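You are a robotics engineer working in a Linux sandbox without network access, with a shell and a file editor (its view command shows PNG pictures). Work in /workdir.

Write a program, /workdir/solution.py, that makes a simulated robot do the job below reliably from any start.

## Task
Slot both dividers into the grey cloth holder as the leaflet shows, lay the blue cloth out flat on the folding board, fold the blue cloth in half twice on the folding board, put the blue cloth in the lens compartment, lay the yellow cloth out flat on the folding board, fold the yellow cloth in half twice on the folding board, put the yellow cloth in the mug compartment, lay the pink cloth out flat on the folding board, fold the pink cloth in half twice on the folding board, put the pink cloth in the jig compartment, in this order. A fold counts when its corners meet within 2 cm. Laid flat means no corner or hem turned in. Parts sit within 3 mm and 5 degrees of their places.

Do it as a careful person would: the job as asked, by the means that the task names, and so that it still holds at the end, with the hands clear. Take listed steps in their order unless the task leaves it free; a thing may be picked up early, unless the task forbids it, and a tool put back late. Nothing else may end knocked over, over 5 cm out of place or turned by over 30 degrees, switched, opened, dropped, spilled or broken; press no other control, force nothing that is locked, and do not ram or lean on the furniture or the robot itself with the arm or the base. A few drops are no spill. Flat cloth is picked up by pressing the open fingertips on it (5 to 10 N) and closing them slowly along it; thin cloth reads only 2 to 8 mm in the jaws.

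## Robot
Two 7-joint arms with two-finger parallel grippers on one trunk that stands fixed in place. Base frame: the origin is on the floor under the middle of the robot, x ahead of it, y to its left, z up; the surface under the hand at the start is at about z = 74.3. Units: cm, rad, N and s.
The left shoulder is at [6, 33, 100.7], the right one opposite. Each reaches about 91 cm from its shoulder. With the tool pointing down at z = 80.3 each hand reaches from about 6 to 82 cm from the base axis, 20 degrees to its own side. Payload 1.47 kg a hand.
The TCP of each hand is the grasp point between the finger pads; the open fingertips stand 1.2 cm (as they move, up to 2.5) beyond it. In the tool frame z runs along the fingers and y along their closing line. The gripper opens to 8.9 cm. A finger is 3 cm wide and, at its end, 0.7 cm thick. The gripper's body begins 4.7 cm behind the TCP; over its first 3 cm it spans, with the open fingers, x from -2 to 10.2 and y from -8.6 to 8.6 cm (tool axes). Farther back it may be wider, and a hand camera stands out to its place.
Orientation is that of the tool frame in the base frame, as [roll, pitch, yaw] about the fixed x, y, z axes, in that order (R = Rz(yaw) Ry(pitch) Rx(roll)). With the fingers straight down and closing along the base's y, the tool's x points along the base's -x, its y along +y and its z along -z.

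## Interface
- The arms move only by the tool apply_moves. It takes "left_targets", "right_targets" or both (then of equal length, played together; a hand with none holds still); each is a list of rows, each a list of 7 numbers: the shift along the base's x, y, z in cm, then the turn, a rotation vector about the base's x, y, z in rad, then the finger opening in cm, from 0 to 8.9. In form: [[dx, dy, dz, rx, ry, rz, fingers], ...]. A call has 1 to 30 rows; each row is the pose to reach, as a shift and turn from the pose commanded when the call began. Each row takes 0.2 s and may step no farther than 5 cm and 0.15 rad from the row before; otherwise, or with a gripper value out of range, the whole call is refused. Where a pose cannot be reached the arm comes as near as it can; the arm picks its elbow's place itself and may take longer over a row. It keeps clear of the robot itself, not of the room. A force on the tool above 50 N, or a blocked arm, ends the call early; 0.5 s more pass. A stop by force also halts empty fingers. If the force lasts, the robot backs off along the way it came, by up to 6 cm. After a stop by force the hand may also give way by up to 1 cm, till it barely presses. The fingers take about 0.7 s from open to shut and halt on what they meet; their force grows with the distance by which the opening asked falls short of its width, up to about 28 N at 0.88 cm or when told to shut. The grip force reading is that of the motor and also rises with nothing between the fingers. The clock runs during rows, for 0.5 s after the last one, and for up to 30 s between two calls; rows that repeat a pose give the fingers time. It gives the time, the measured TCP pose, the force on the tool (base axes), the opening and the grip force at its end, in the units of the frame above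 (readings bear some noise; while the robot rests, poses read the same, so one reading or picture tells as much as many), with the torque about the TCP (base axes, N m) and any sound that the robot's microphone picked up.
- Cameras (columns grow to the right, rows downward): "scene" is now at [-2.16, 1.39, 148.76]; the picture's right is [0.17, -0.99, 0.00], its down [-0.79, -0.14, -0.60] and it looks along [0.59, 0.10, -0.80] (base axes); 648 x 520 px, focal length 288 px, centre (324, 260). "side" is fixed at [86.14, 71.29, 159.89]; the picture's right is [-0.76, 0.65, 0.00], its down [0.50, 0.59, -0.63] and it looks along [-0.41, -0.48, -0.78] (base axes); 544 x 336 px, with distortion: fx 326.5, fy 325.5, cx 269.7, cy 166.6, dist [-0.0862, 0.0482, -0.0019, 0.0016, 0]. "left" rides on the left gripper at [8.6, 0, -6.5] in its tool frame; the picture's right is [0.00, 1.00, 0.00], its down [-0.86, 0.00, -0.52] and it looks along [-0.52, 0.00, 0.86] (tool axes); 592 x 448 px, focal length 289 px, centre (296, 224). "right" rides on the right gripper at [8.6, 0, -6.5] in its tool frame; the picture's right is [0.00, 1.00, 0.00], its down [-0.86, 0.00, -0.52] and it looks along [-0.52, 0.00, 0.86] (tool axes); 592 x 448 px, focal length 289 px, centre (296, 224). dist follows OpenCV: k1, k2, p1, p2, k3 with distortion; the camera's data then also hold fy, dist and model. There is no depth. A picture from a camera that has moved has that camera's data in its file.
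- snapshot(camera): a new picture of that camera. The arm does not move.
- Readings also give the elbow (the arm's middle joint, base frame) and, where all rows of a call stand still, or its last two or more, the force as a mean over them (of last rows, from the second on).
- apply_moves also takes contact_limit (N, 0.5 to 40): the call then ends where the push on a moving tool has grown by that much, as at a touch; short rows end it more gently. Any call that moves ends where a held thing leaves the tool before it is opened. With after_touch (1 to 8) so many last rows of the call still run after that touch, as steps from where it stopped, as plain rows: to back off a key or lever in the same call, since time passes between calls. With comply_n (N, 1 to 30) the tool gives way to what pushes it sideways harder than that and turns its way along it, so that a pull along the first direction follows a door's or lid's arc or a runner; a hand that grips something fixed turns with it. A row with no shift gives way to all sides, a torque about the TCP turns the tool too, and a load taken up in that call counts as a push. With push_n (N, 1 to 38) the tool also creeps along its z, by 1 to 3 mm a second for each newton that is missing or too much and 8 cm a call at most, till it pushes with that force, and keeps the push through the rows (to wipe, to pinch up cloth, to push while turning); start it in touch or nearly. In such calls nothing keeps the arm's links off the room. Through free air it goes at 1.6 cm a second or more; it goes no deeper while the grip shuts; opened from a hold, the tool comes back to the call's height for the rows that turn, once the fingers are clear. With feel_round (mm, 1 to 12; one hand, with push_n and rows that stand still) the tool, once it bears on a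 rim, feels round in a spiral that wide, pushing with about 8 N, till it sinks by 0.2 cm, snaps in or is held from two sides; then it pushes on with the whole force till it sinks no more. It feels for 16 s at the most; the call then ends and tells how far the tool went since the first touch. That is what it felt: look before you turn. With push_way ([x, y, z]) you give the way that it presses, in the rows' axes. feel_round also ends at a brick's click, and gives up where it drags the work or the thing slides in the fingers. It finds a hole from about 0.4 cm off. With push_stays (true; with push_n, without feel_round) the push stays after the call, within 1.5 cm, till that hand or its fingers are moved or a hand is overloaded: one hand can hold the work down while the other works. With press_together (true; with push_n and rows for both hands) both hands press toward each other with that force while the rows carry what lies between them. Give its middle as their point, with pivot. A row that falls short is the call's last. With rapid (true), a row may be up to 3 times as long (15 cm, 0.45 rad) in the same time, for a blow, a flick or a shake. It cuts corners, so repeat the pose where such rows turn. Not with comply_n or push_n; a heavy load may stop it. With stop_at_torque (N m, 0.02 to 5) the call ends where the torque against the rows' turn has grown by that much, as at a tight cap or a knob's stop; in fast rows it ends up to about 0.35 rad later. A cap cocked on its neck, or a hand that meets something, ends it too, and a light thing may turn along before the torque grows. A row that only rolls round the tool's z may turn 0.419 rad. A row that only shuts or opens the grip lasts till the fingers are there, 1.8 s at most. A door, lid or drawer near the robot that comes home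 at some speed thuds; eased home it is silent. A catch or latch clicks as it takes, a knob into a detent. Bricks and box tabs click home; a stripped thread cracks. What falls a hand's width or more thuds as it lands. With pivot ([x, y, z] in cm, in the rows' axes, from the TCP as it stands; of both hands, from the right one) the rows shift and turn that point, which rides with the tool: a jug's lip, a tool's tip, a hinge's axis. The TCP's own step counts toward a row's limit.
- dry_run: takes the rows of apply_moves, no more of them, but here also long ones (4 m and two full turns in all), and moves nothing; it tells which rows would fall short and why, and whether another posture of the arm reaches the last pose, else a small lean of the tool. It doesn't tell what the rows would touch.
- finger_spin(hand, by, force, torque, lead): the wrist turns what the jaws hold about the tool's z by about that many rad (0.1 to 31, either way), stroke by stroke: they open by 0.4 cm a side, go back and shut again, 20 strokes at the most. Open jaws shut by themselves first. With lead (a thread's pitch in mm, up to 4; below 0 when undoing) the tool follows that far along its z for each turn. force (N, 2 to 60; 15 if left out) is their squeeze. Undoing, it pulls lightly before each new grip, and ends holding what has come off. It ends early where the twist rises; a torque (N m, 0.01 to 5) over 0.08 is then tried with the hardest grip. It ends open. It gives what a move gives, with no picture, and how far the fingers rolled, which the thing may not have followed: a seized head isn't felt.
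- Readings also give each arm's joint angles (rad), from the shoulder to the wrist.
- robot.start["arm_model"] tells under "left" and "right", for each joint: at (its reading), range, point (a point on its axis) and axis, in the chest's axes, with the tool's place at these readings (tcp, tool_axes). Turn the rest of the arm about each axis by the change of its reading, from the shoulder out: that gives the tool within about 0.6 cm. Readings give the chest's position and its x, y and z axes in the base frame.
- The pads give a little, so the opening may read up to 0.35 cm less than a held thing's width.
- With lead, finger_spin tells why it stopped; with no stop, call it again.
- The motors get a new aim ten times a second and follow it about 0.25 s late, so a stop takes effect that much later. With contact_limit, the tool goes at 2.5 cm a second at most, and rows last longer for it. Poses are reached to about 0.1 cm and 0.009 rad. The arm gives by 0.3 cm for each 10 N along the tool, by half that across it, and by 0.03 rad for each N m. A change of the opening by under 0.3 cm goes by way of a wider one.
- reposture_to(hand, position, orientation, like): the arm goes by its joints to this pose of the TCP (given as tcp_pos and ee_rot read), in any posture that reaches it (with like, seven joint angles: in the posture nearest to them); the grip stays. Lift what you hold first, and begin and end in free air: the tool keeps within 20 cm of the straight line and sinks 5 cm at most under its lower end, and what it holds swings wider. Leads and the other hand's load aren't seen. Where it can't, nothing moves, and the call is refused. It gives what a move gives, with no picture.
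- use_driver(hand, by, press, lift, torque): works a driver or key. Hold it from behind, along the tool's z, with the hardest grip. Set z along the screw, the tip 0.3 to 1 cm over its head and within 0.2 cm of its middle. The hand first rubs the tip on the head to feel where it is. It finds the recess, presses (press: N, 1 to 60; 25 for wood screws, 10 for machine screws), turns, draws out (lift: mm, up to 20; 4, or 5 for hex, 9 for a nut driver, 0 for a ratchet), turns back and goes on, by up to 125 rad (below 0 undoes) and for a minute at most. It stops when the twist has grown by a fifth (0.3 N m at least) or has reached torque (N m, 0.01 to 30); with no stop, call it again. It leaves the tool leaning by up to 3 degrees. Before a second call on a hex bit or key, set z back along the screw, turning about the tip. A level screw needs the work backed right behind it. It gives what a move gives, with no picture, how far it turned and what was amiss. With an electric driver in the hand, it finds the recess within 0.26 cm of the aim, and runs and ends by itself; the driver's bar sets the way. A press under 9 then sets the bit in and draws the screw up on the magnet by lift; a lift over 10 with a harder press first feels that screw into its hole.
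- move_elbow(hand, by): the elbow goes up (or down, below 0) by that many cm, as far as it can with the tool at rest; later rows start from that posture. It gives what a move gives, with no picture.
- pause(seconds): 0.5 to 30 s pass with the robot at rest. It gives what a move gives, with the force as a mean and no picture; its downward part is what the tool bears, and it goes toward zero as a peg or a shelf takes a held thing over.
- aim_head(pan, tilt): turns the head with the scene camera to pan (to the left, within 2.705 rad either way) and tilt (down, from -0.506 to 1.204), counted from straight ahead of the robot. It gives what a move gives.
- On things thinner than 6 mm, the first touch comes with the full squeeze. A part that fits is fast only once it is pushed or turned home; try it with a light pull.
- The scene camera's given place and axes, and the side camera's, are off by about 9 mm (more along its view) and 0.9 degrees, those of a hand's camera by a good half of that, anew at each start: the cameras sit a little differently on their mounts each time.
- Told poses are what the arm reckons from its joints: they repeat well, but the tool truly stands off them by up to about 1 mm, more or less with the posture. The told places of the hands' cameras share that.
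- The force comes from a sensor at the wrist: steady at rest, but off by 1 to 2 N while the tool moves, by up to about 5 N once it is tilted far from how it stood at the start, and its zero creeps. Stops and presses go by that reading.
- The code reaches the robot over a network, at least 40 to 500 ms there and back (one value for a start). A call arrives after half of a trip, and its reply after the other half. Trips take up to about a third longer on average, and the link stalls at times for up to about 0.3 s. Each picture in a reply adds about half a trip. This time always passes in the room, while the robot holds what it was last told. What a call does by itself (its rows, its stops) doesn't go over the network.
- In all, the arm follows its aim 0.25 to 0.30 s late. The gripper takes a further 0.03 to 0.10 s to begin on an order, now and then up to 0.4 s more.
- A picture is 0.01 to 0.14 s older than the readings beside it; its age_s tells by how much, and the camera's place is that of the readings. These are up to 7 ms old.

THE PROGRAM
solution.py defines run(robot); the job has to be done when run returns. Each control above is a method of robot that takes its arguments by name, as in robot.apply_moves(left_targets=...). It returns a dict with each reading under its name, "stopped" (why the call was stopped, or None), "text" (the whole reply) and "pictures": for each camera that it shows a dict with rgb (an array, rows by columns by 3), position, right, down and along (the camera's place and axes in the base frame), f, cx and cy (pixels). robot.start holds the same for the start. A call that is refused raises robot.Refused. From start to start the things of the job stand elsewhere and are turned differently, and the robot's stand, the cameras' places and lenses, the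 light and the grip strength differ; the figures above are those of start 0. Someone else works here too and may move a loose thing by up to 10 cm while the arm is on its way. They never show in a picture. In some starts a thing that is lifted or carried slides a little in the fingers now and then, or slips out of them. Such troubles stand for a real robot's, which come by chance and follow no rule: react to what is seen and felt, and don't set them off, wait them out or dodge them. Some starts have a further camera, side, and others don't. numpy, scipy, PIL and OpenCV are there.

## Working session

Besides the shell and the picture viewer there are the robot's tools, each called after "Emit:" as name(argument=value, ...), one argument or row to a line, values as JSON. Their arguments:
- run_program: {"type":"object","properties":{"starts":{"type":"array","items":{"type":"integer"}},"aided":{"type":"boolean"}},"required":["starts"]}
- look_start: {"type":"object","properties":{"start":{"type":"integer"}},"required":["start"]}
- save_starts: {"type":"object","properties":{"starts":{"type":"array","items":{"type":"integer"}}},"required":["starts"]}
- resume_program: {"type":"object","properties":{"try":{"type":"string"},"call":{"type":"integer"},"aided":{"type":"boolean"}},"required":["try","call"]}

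Start 0 reads:
time: 0.0
left_tcp_pos: [41.08, 32.96, 106.5]
left_ee_rot: [-3.14, 0.0, -3.142]
left_wrist_force: [0.0, 0.0, 0.0]
left_ft_torque: [0.0, 0.0, 0.0]
left_opening: 8.88
left_grasp_force: 0.1
left_joint angles: [1.084, -0.691, -0.771, 2.152, -0.459, 1.527, -2.679]
left_elbow: [1.81, 48.71, 125.72]
right_tcp_pos: [45.95, -5.7, 101.79]
right_ee_rot: [3.141, 0.0, -3.142]
right_wrist_force: [0.0, 0.0, 0.0]
right_ft_torque: [0.0, 0.0, 0.0]
right_opening: 8.88
right_grasp_force: 0.0
right_joint angles: [0.534, 0.019, 0.066, 1.873, -0.002, 1.25, -2.541]
right_elbow: [10.79, -29.8, 129.9]
chest position: [-0.0, 0.01, 100.71]
chest axes: [[1.0, 0.0004, 0.0], [-0.0004, 1.0, 0.0], [0.0, 0.0, 1.0]]
head pan, tilt: [0.171, 0.929]
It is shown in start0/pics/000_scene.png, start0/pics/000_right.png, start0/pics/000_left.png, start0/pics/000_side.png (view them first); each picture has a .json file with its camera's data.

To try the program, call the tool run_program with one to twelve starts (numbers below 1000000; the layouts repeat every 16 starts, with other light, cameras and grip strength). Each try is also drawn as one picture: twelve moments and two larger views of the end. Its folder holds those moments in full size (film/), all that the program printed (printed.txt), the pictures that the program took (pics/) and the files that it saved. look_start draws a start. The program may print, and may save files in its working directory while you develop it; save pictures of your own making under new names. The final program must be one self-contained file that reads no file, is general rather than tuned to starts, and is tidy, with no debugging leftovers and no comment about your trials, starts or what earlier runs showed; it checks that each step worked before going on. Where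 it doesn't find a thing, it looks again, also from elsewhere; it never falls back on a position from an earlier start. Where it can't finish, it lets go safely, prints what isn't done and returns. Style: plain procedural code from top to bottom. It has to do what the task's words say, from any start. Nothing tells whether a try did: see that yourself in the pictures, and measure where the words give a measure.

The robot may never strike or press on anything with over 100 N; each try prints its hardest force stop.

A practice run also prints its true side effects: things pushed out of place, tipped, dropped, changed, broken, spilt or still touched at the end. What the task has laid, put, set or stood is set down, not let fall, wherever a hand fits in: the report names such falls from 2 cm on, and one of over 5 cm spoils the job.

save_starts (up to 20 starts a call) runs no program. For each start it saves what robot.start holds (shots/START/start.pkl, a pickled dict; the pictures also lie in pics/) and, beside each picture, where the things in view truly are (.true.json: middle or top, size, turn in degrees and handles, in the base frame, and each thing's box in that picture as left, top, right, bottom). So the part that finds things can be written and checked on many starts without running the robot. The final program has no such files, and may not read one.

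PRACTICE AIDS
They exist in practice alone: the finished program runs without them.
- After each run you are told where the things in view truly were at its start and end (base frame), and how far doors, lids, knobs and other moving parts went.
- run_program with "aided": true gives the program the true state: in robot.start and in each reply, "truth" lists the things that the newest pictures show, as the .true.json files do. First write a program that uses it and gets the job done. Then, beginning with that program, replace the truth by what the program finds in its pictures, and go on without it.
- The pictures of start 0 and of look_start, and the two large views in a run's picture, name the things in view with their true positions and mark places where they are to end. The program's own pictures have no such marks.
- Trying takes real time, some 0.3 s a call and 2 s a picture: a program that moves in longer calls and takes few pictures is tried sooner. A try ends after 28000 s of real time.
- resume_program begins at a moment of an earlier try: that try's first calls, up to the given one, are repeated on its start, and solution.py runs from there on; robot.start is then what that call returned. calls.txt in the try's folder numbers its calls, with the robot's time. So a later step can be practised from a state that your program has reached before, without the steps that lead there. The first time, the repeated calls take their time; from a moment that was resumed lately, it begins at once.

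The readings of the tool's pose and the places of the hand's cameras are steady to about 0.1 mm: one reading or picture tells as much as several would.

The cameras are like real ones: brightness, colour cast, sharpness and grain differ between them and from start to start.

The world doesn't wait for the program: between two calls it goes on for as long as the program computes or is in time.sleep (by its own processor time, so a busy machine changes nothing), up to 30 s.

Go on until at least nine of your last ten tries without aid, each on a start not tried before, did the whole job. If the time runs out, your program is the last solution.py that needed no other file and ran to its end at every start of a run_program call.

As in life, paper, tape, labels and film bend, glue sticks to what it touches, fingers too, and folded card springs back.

```bash
cd /workdir; ls -laR . | head -100; nproc; free -g; python3 -V
```

```text
.:
total 16
drwxr-xr-x  4 agent agent 4096 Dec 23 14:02 .
drwxr-xr-x 22 root  root  4096 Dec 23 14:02 ..
drwxr-xr-x  2 agent agent 4096 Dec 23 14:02 pics
drwxr-xr-x  3 agent agent 4096 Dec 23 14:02 start0

./pics:
total 8
drwxr-xr-x 2 agent agent 4096 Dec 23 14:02 .
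drwxr-xr-x 4 agent agent 4096 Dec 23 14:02 ..

./start0:
total 12
drwxr-xr-x 3 agent agent 4096 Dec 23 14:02 .
drwxr-xr-x 4 agent agent 4096 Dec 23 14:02 ..
drwxr-xr-x 2 agent agent 4096 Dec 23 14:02 pics

./start0/pics:
total 1500
drwxr-xr-x 2 agent agent   4096 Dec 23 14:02 .
drwxr-xr-x 3 agent agent   4096 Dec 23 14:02 ..
-rw-r--r-- 1 agent agent    195 Jan  1  1970 000_left.json
-rw-r--r-- 1 agent agent 350685 Jan  1  1970 000_left.png
-rw-r--r-- 1 agent agent    195 Jan  1  1970 000_right.json
-rw-r--r-- 1 agent agent 332588 Jan  1  1970 000_right.png
-rw-r--r-- 1 agent agent    195 Jan  1  1970 000_scene.json
-rw-r--r-- 1 agent agent 542884 Jan  1  1970 000_scene.png
-rw-r--r-- 1 agent agent    274 Jan  1  1970 000_side.json
-rw-r--r-- 1 agent agent 274834 Jan  1  1970 000_side.png
2
               total        used        free      shared  buff/cache   available
Mem:               3           0           3           0           0           3
Swap:              0           0           0
Python 3.13.15
```

View /workdir/start0/pics/000_scene.png

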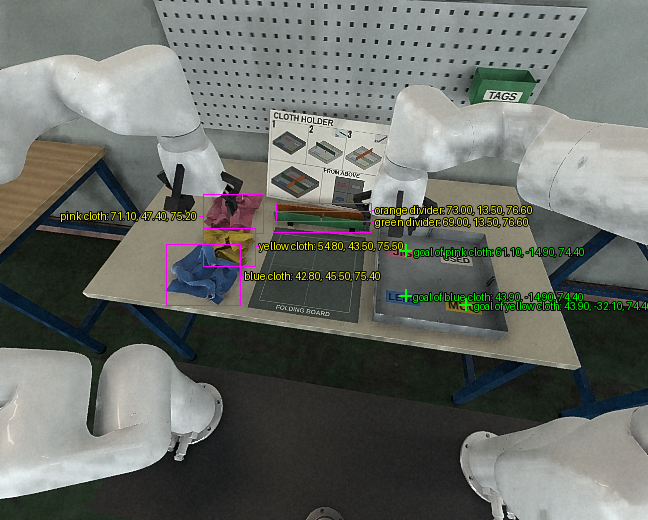

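View /workdir/start0/pics/000_right.png

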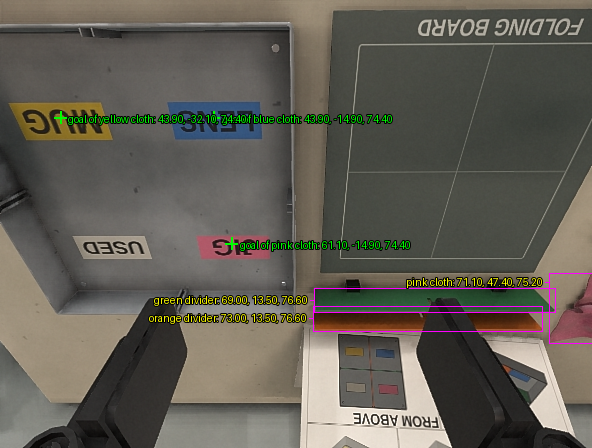

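View /workdir/start0/pics/000_left.png

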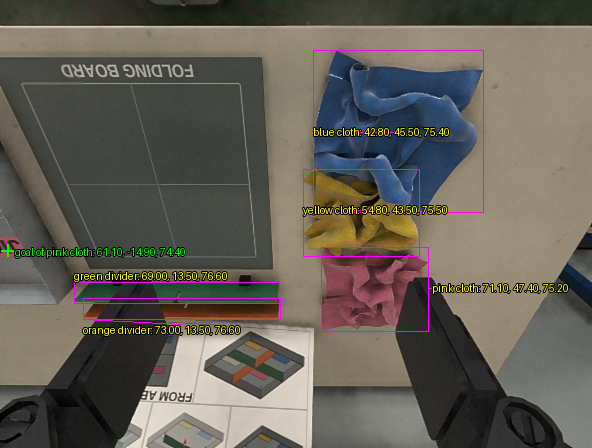

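View /workdir/start0/pics/000_side.png

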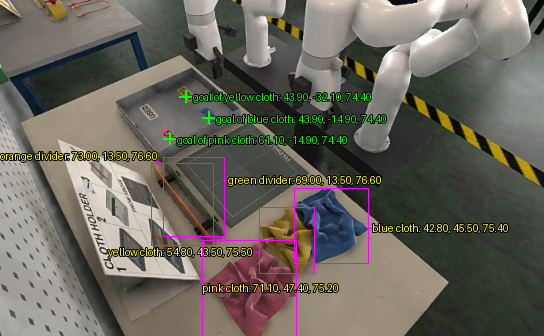

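Emit:
save_starts(
  starts=[0,1,2,3,4,5,6,7,8,9,10,11,12,13,14,15],
)

```text
shots/0: start.pkl, pics/000_scene.true.json, pics/000_right.true.json, pics/000_left.true.json, pics/000_side.true.json
shots/1: start.pkl, pics/000_scene.true.json, pics/000_right.true.json, pics/000_left.true.json, pics/000_side.true.json
shots/2: start.pkl, pics/000_scene.true.json, pics/000_right.true.json, pics/000_left.true.json, pics/000_side.true.json
shots/3: start.pkl, pics/000_scene.true.json, pics/000_right.true.json, pics/000_left.true.json, pics/000_side.true.json
shots/4: start.pkl, pics/000_scene.true.json, pics/000_right.true.json, pics/000_left.true.json, pics/000_side.true.json
shots/5: start.pkl, pics/000_scene.true.json, pics/000_right.true.json, pics/000_left.true.json, pics/000_side.true.json
shots/6: start.pkl, pics/000_scene.true.json, pics/000_right.true.json, pics/000_left.true.json, pics/000_side.true.json
shots/7: start.pkl, pics/000_scene.true.json, pics/000_right.true.json, pics/000_left.true.json, pics/000_side.true.json
shots/8: start.pkl, pics/000_scene.true.json, pics/000_right.true.json, pics/000_left.true.json, pics/000_side.true.json
shots/9: start.pkl, pics/000_scene.true.json, pics/000_right.true.json, pics/000_left.true.json, pics/000_side.true.json
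shots/10: start.pkl, pics/000_scene.true.json, pics/000_right.true.json, pics/000_left.true.json, pics/000_side.true.json
shots/11: start.pkl, pics/000_scene.true.json, pics/000_right.true.json, pics/000_left.true.json, pics/000_side.true.json
shots/12: start.pkl, pics/000_scene.true.json, pics/000_right.true.json, pics/000_left.true.json, pics/000_side.true.json
shots/13: start.pkl, pics/000_scene.true.json, pics/000_right.true.json, pics/000_left.true.json, pics/000_side.true.json
shots/14: start.pkl, pics/000_scene.true.json, pics/000_right.true.json, pics/000_left.true.json, pics/000_side.true.json
shots/15: start.pkl, pics/000_scene.true.json, pics/000_right.true.json, pics/000_left.true.json, pics/000_side.true.json
```

```bash
cd /workdir; cat start0/pics/*.json; ls -R shots | head -40; pip list 2>/dev/null
```

```text
{"position": [32.52, 32.98, 112.94], "right": [-0.0016, 1.0, -0.0043], "down": [0.8556, 0.0036, 0.5177], "along": [0.5177, -0.0029, -0.8556], "f": 289.3, "cx": 296.0, "cy": 224.0, "age_s": 0.119}{"position": [37.26, -5.71, 108.26], "right": [-0.0014, 1.0, -0.0015], "down": [0.8555, 0.0019, 0.5178], "along": [0.5178, -0.0006, -0.8555], "f": 289.3, "cx": 296.0, "cy": 224.0, "age_s": 0.094}{"position": [-2.16, 1.39, 148.76], "right": [0.1708, -0.9853, 0.0], "down": [-0.7891, -0.1368, -0.5989], "along": [0.5901, 0.1023, -0.8009], "f": 288.2, "cx": 324.0, "cy": 260.0, "age_s": 0.127}{"position": [86.14, 71.29, 159.89], "right": [-0.762, 0.6476, 0.0], "down": [0.5041, 0.5931, -0.6277], "along": [-0.4065, -0.4783, -0.7784], "f": 326.5, "cx": 269.7, "cy": 166.6, "fy": 325.5, "dist": [-0.0862, 0.0482, -0.0019, 0.0016, 0], "model": "radial", "age_s": 0.114}shots:
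0
1
10
11
12
13
14
15
2
3
4
5
6
7
8
9

shots/0:
pics
start.pkl

shots/0/pics:
000_left.json
000_left.png
000_left.true.json
000_right.json
000_right.png
000_right.true.json
000_scene.json
000_scene.png
000_scene.true.json
000_side.json
000_side.png
000_side.true.json

shots/1:
pics
start.pkl
```

```bash
cd /workdir; cat shots/0/pics/000_scene.true.json; echo; python3 -c "
import pickle,numpy as np
s=pickle.load(open('shots/0/start.pkl','rb'))
for k,v in s.items():
    if k!='pictures': print(k,':',v)
for k,v in s['pictures'].items():
    print(k,{a:(b.shape if a=='rgb' else b) for a,b in v.items()})
import cv2,scipy,PIL
print(cv2.__version__,scipy.__version__,np.__version__)
"; python3 -c "import matplotlib"; python3 -c "import mujoco"; python3 -c "import numba"; which gcc g++ cc
```

```text
{"time_s": 0.0, "things": [{"name": "green divider", "centre": [69.0, 13.5, 76.6], "size": [33.8, 0.4, 4.5], "yaw": -90.0, "tilt": 0, "foot_top_z": [74.4, 78.9], "box": [273, 211, 371, 232]}, {"name": "orange divider", "centre": [73.0, 13.5, 76.6], "size": [33.8, 0.4, 4.5], "yaw": -90.0, "tilt": 0, "foot_top_z": [74.4, 78.9], "box": [276, 203, 371, 221]}, {"name": "blue cloth", "centre": [42.8, 45.5, 75.4], "corners": [[33.3, 38.0, 74.4], [47.3, 36.5, 75.2], [54.5, 53.0, 74.2], [35.3, 55.5, 74.1]], "top_z": 80.4, "own_corners": [[47.9, 37.5, 75.8], [54.5, 53.0, 74.2], [35.3, 55.5, 74.1], [33.3, 38.0, 74.4]], "lies_open": 0.47, "box": [166, 244, 240, 305]}, {"name": "folding board", "top": [50.0, 13.5, 74.3], "size": [32.0, 32.0], "yaw": 90.0}, {"name": "lens compartment", "top": [43.9, -14.9, 74.4], "size": [16.6, 16.6], "yaw": 90.0}, {"name": "yellow cloth", "centre": [54.8, 43.5, 75.5], "corners": [[49.6, 49.2, 74.1], [49.5, 34.4, 74.1], [59.9, 35.5, 76.7], [60.0, 52.2, 74.8]], "top_z":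 78.5, "own_corners": [[49.5, 34.4, 74.1], [58.7, 34.6, 74.1], [60.0, 50.8, 74.1], [49.6, 49.2, 74.1]], "lies_open": 0.31, "box": [203, 228, 255, 266]}, {"name": "mug compartment", "top": [43.9, -32.1, 74.4], "size": [16.6, 16.6], "yaw": 90.0}, {"name": "pink cloth", "centre": [71.1, 47.4, 75.2], "corners": [[64.4, 56.0, 74.1], [61.1, 38.3, 74.1], [81.6, 38.5, 74.7], [78.9, 58.6, 74.1]], "top_z": 78.1, "own_corners": [[81.6, 38.5, 74.7], [78.9, 58.6, 74.1], [64.4, 56.0, 74.1], [61.1, 38.3, 74.1]], "lies_open": 0.51, "box": [203, 194, 263, 233]}, {"name": "jig compartment", "top": [61.1, -14.9, 74.4], "size": [16.6, 16.6], "yaw": 90.0}]}
stopped : None
text : time: 0.0
left_tcp_pos: [41.08, 32.96, 106.5]
left_ee_rot: [-3.14, 0.0, -3.142]
left_wrist_force: [0.0, 0.0, 0.0]
left_ft_torque: [0.0, 0.0, 0.0]
left_opening: 8.88
left_grasp_force: 0.1
left_joint angles: [1.084, -0.691, -0.771, 2.152, -0.459, 1.527, -2.679]
left_elbow: [1.81, 48.71, 125.72]
right_tcp_pos: [45.95, -5.7, 101.79]
right_ee_rot: [3.141, 0.0, -3.142]
right_wrist_force: [0.0, 0.0, 0.0]
right_ft_torque: [0.0, 0.0, 0.0]
right_opening: 8.88
right_grasp_force: 0.0
right_joint angles: [0.534, 0.019, 0.066, 1.873, -0.002, 1.25, -2.541]
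right_elbow: [10.79, -29.8, 129.9]
chest position: [-0.0, 0.01, 100.71]
chest axes: [[1.0, 0.0004, 0.0], [-0.0004, 1.0, 0.0], [0.0, 0.0, 1.0]]
head pan, tilt: [0.171, 0.929]
time : 0.0
left_tcp_pos : [41.08, 32.96, 106.5]
left_ee_rot : [-3.14, 0.0, -3.142]
left_wrist_force : [0.0, 0.0, 0.0]
left_ft_torque : [0.0, 0.0, 0.0]
left_opening : 8.88
left_grasp_force : 0.1
left_joint angles : [1.084, -0.691, -0.771, 2.152, -0.459, 1.527, -2.679]
left_elbow : [1.81, 48.71, 125.72]
right_tcp_pos : [45.95, -5.7, 101.79]
right_ee_rot : [3.141, 0.0, -3.142]
right_wrist_force : [0.0, 0.0, 0.0]
right_ft_torque : [0.0, 0.0, 0.0]
right_opening : 8.88
right_grasp_force : 0.0
right_joint angles : [0.534, 0.019, 0.066, 1.873, -0.002, 1.25, -2.541]
right_elbow : [10.79, -29.8, 129.9]
chest position : [-0.0, 0.01, 100.71]
chest axes : [[1.0, 0.0004, 0.0], [-0.0004, 1.0, 0.0], [0.0, 0.0, 1.0]]
head pan, tilt : [0.171, 0.929]
arm_model : {'left': {'at': [1.0842, -0.69132, -0.77213, 2.15251, -0.45937, 1.52786, -2.67978], 'range': [[-3.05433, 3.05433], [-2.02458, 2.05949], [-3.05433, 3.05433], [-0.05236, 3.15905], [-3.05433, 3.05433], [-1.65806, 3.10669], [-3.05433, 3.05433]], 'point': [[6.0, 33.0, 0.0], [6.0, 33.0, 0.0], [-2.73, 49.51, 22.57], [1.86, 48.66, 24.97], [34.3, 36.39, 30.48], [34.3, 36.39, 30.48], [41.1, 32.98, 20.79]], 'axis': [[0.0, 0.0, -1.0], [0.884, 0.4676, 0.0], [0.2981, -0.5635, -0.7704], [0.382, 0.8101, -0.4447], [-0.8947, 0.4448, 0.0418], [0.4451, 0.8955, -0.002], [-0.0002, 0.0023, 1.0]], 'slides': [False, False, False, False, False, False, False], 'tcp': [41.11, 32.95, 5.81], 'tool_axes': [[-1.0, -0.0005, -0.0002], [-0.0005, 1.0, -0.0023], [0.0002, -0.0023, -1.0]]}, 'right': {'at': [0.53337, 0.01868, 0.06632, 1.87239, -0.0014, 1.25018, -2.54172], 'range': [[-3.05433, 3.05433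], [-2.02458, 2.05949], [-3.05433, 3.05433], [-0.05236, 3.15905], [-3.05433, 3.05433], [-1.65806, 3.10669], [-3.05433, 3.05433]], 'point': [[6.0, -33.0, 0.0], [6.0, -33.0, 0.0], [6.47, -32.72, 29.29], [10.81, -29.76, 29.2], [39.65, -10.03, 25.77], [39.65, -10.03, 25.77], [45.93, -5.73, 16.07]], 'axis': [[0.0, 0.0, 1.0], [-0.5085, 0.8611, 0.0], [0.0161, 0.0095, 0.9998], [-0.5644, 0.8255, 0.0012], [0.7833, 0.536, -0.3148], [-0.5648, 0.8252, -0.0001], [0.0004, 0.0001, -1.0]], 'slides': [False, False, False, False, False, False, False], 'tcp': [45.93, -5.73, 1.09], 'tool_axes': [[-1.0, -0.0003, -0.0004], [-0.0003, 1.0, 0.0001], [0.0004, 0.0001, -1.0]]}}
scene {'position': array([ -2.16,   1.39, 148.76]), 'right': array([ 0.1708, -0.9853,  0.    ]), 'down': array([-0.7891, -0.1368, -0.5989]), 'along': array([ 0.5901,  0.1023, -0.8009]), 'f': 288.2, 'cx': 324.0, 'cy': 260.0, 'age_s': 0.127, 'rgb': (520, 648, 3)}
right {'position': array([ 37.26,  -5.71, 108.26]), 'right': array([-0.0014,  1.    , -0.0015]), 'down': array([0.8555, 0.0019, 0.5178]), 'along': array([ 5.178e-01, -6.000e-04, -8.555e-01]), 'f': 289.3, 'cx': 296.0, 'cy': 224.0, 'age_s': 0.094, 'rgb': (448, 592, 3)}
left {'position': array([ 32.52,  32.98, 112.94]), 'right': array([-0.0016,  1.    , -0.0043]), 'down': array([0.8556, 0.0036, 0.5177]), 'along': array([ 0.5177, -0.0029, -0.8556]), 'f': 289.3, 'cx': 296.0, 'cy': 224.0, 'age_s': 0.119, 'rgb': (448, 592, 3)}
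side {'position': array([ 86.14,  71.29, 159.89]), 'right': array([-0.762 ,  0.6476,  0.    ]), 'down': array([ 0.5041,  0.5931, -0.6277]), 'along': array([-0.4065, -0.4783, -0.7784]), 'f': 326.5, 'cx': 269.7, 'cy': 166.6, 'fy': 325.5, 'dist': array([-0.0862,  0.0482, -0.0019,  0.0016,  0.    ]), 'model': 'radial', 'age_s': 0.114, 'rgb': (336, 544, 3)}
4.12.0 1.16.1 2.3.5Traceback (most recent call last):
  File "<string>", line 1, in <module>
    import matplotlib
ModuleNotFoundError: No module named 'matplotlib'
Traceback (most recent call last):
  File "<string>", line 1, in <module>
    import numba
ModuleNotFoundError: No module named 'numba'
which: no gcc in (/usr/local/sbin:/usr/local/bin:/usr/sbin:/usr/bin:/sbin:/bin)
which: no g++ in (/usr/local/sbin:/usr/local/bin:/usr/sbin:/usr/bin:/sbin:/bin)
which: no cc in (/usr/local/sbin:/usr/local/bin:/usr/sbin:/usr/bin:/sbin:/bin)
```

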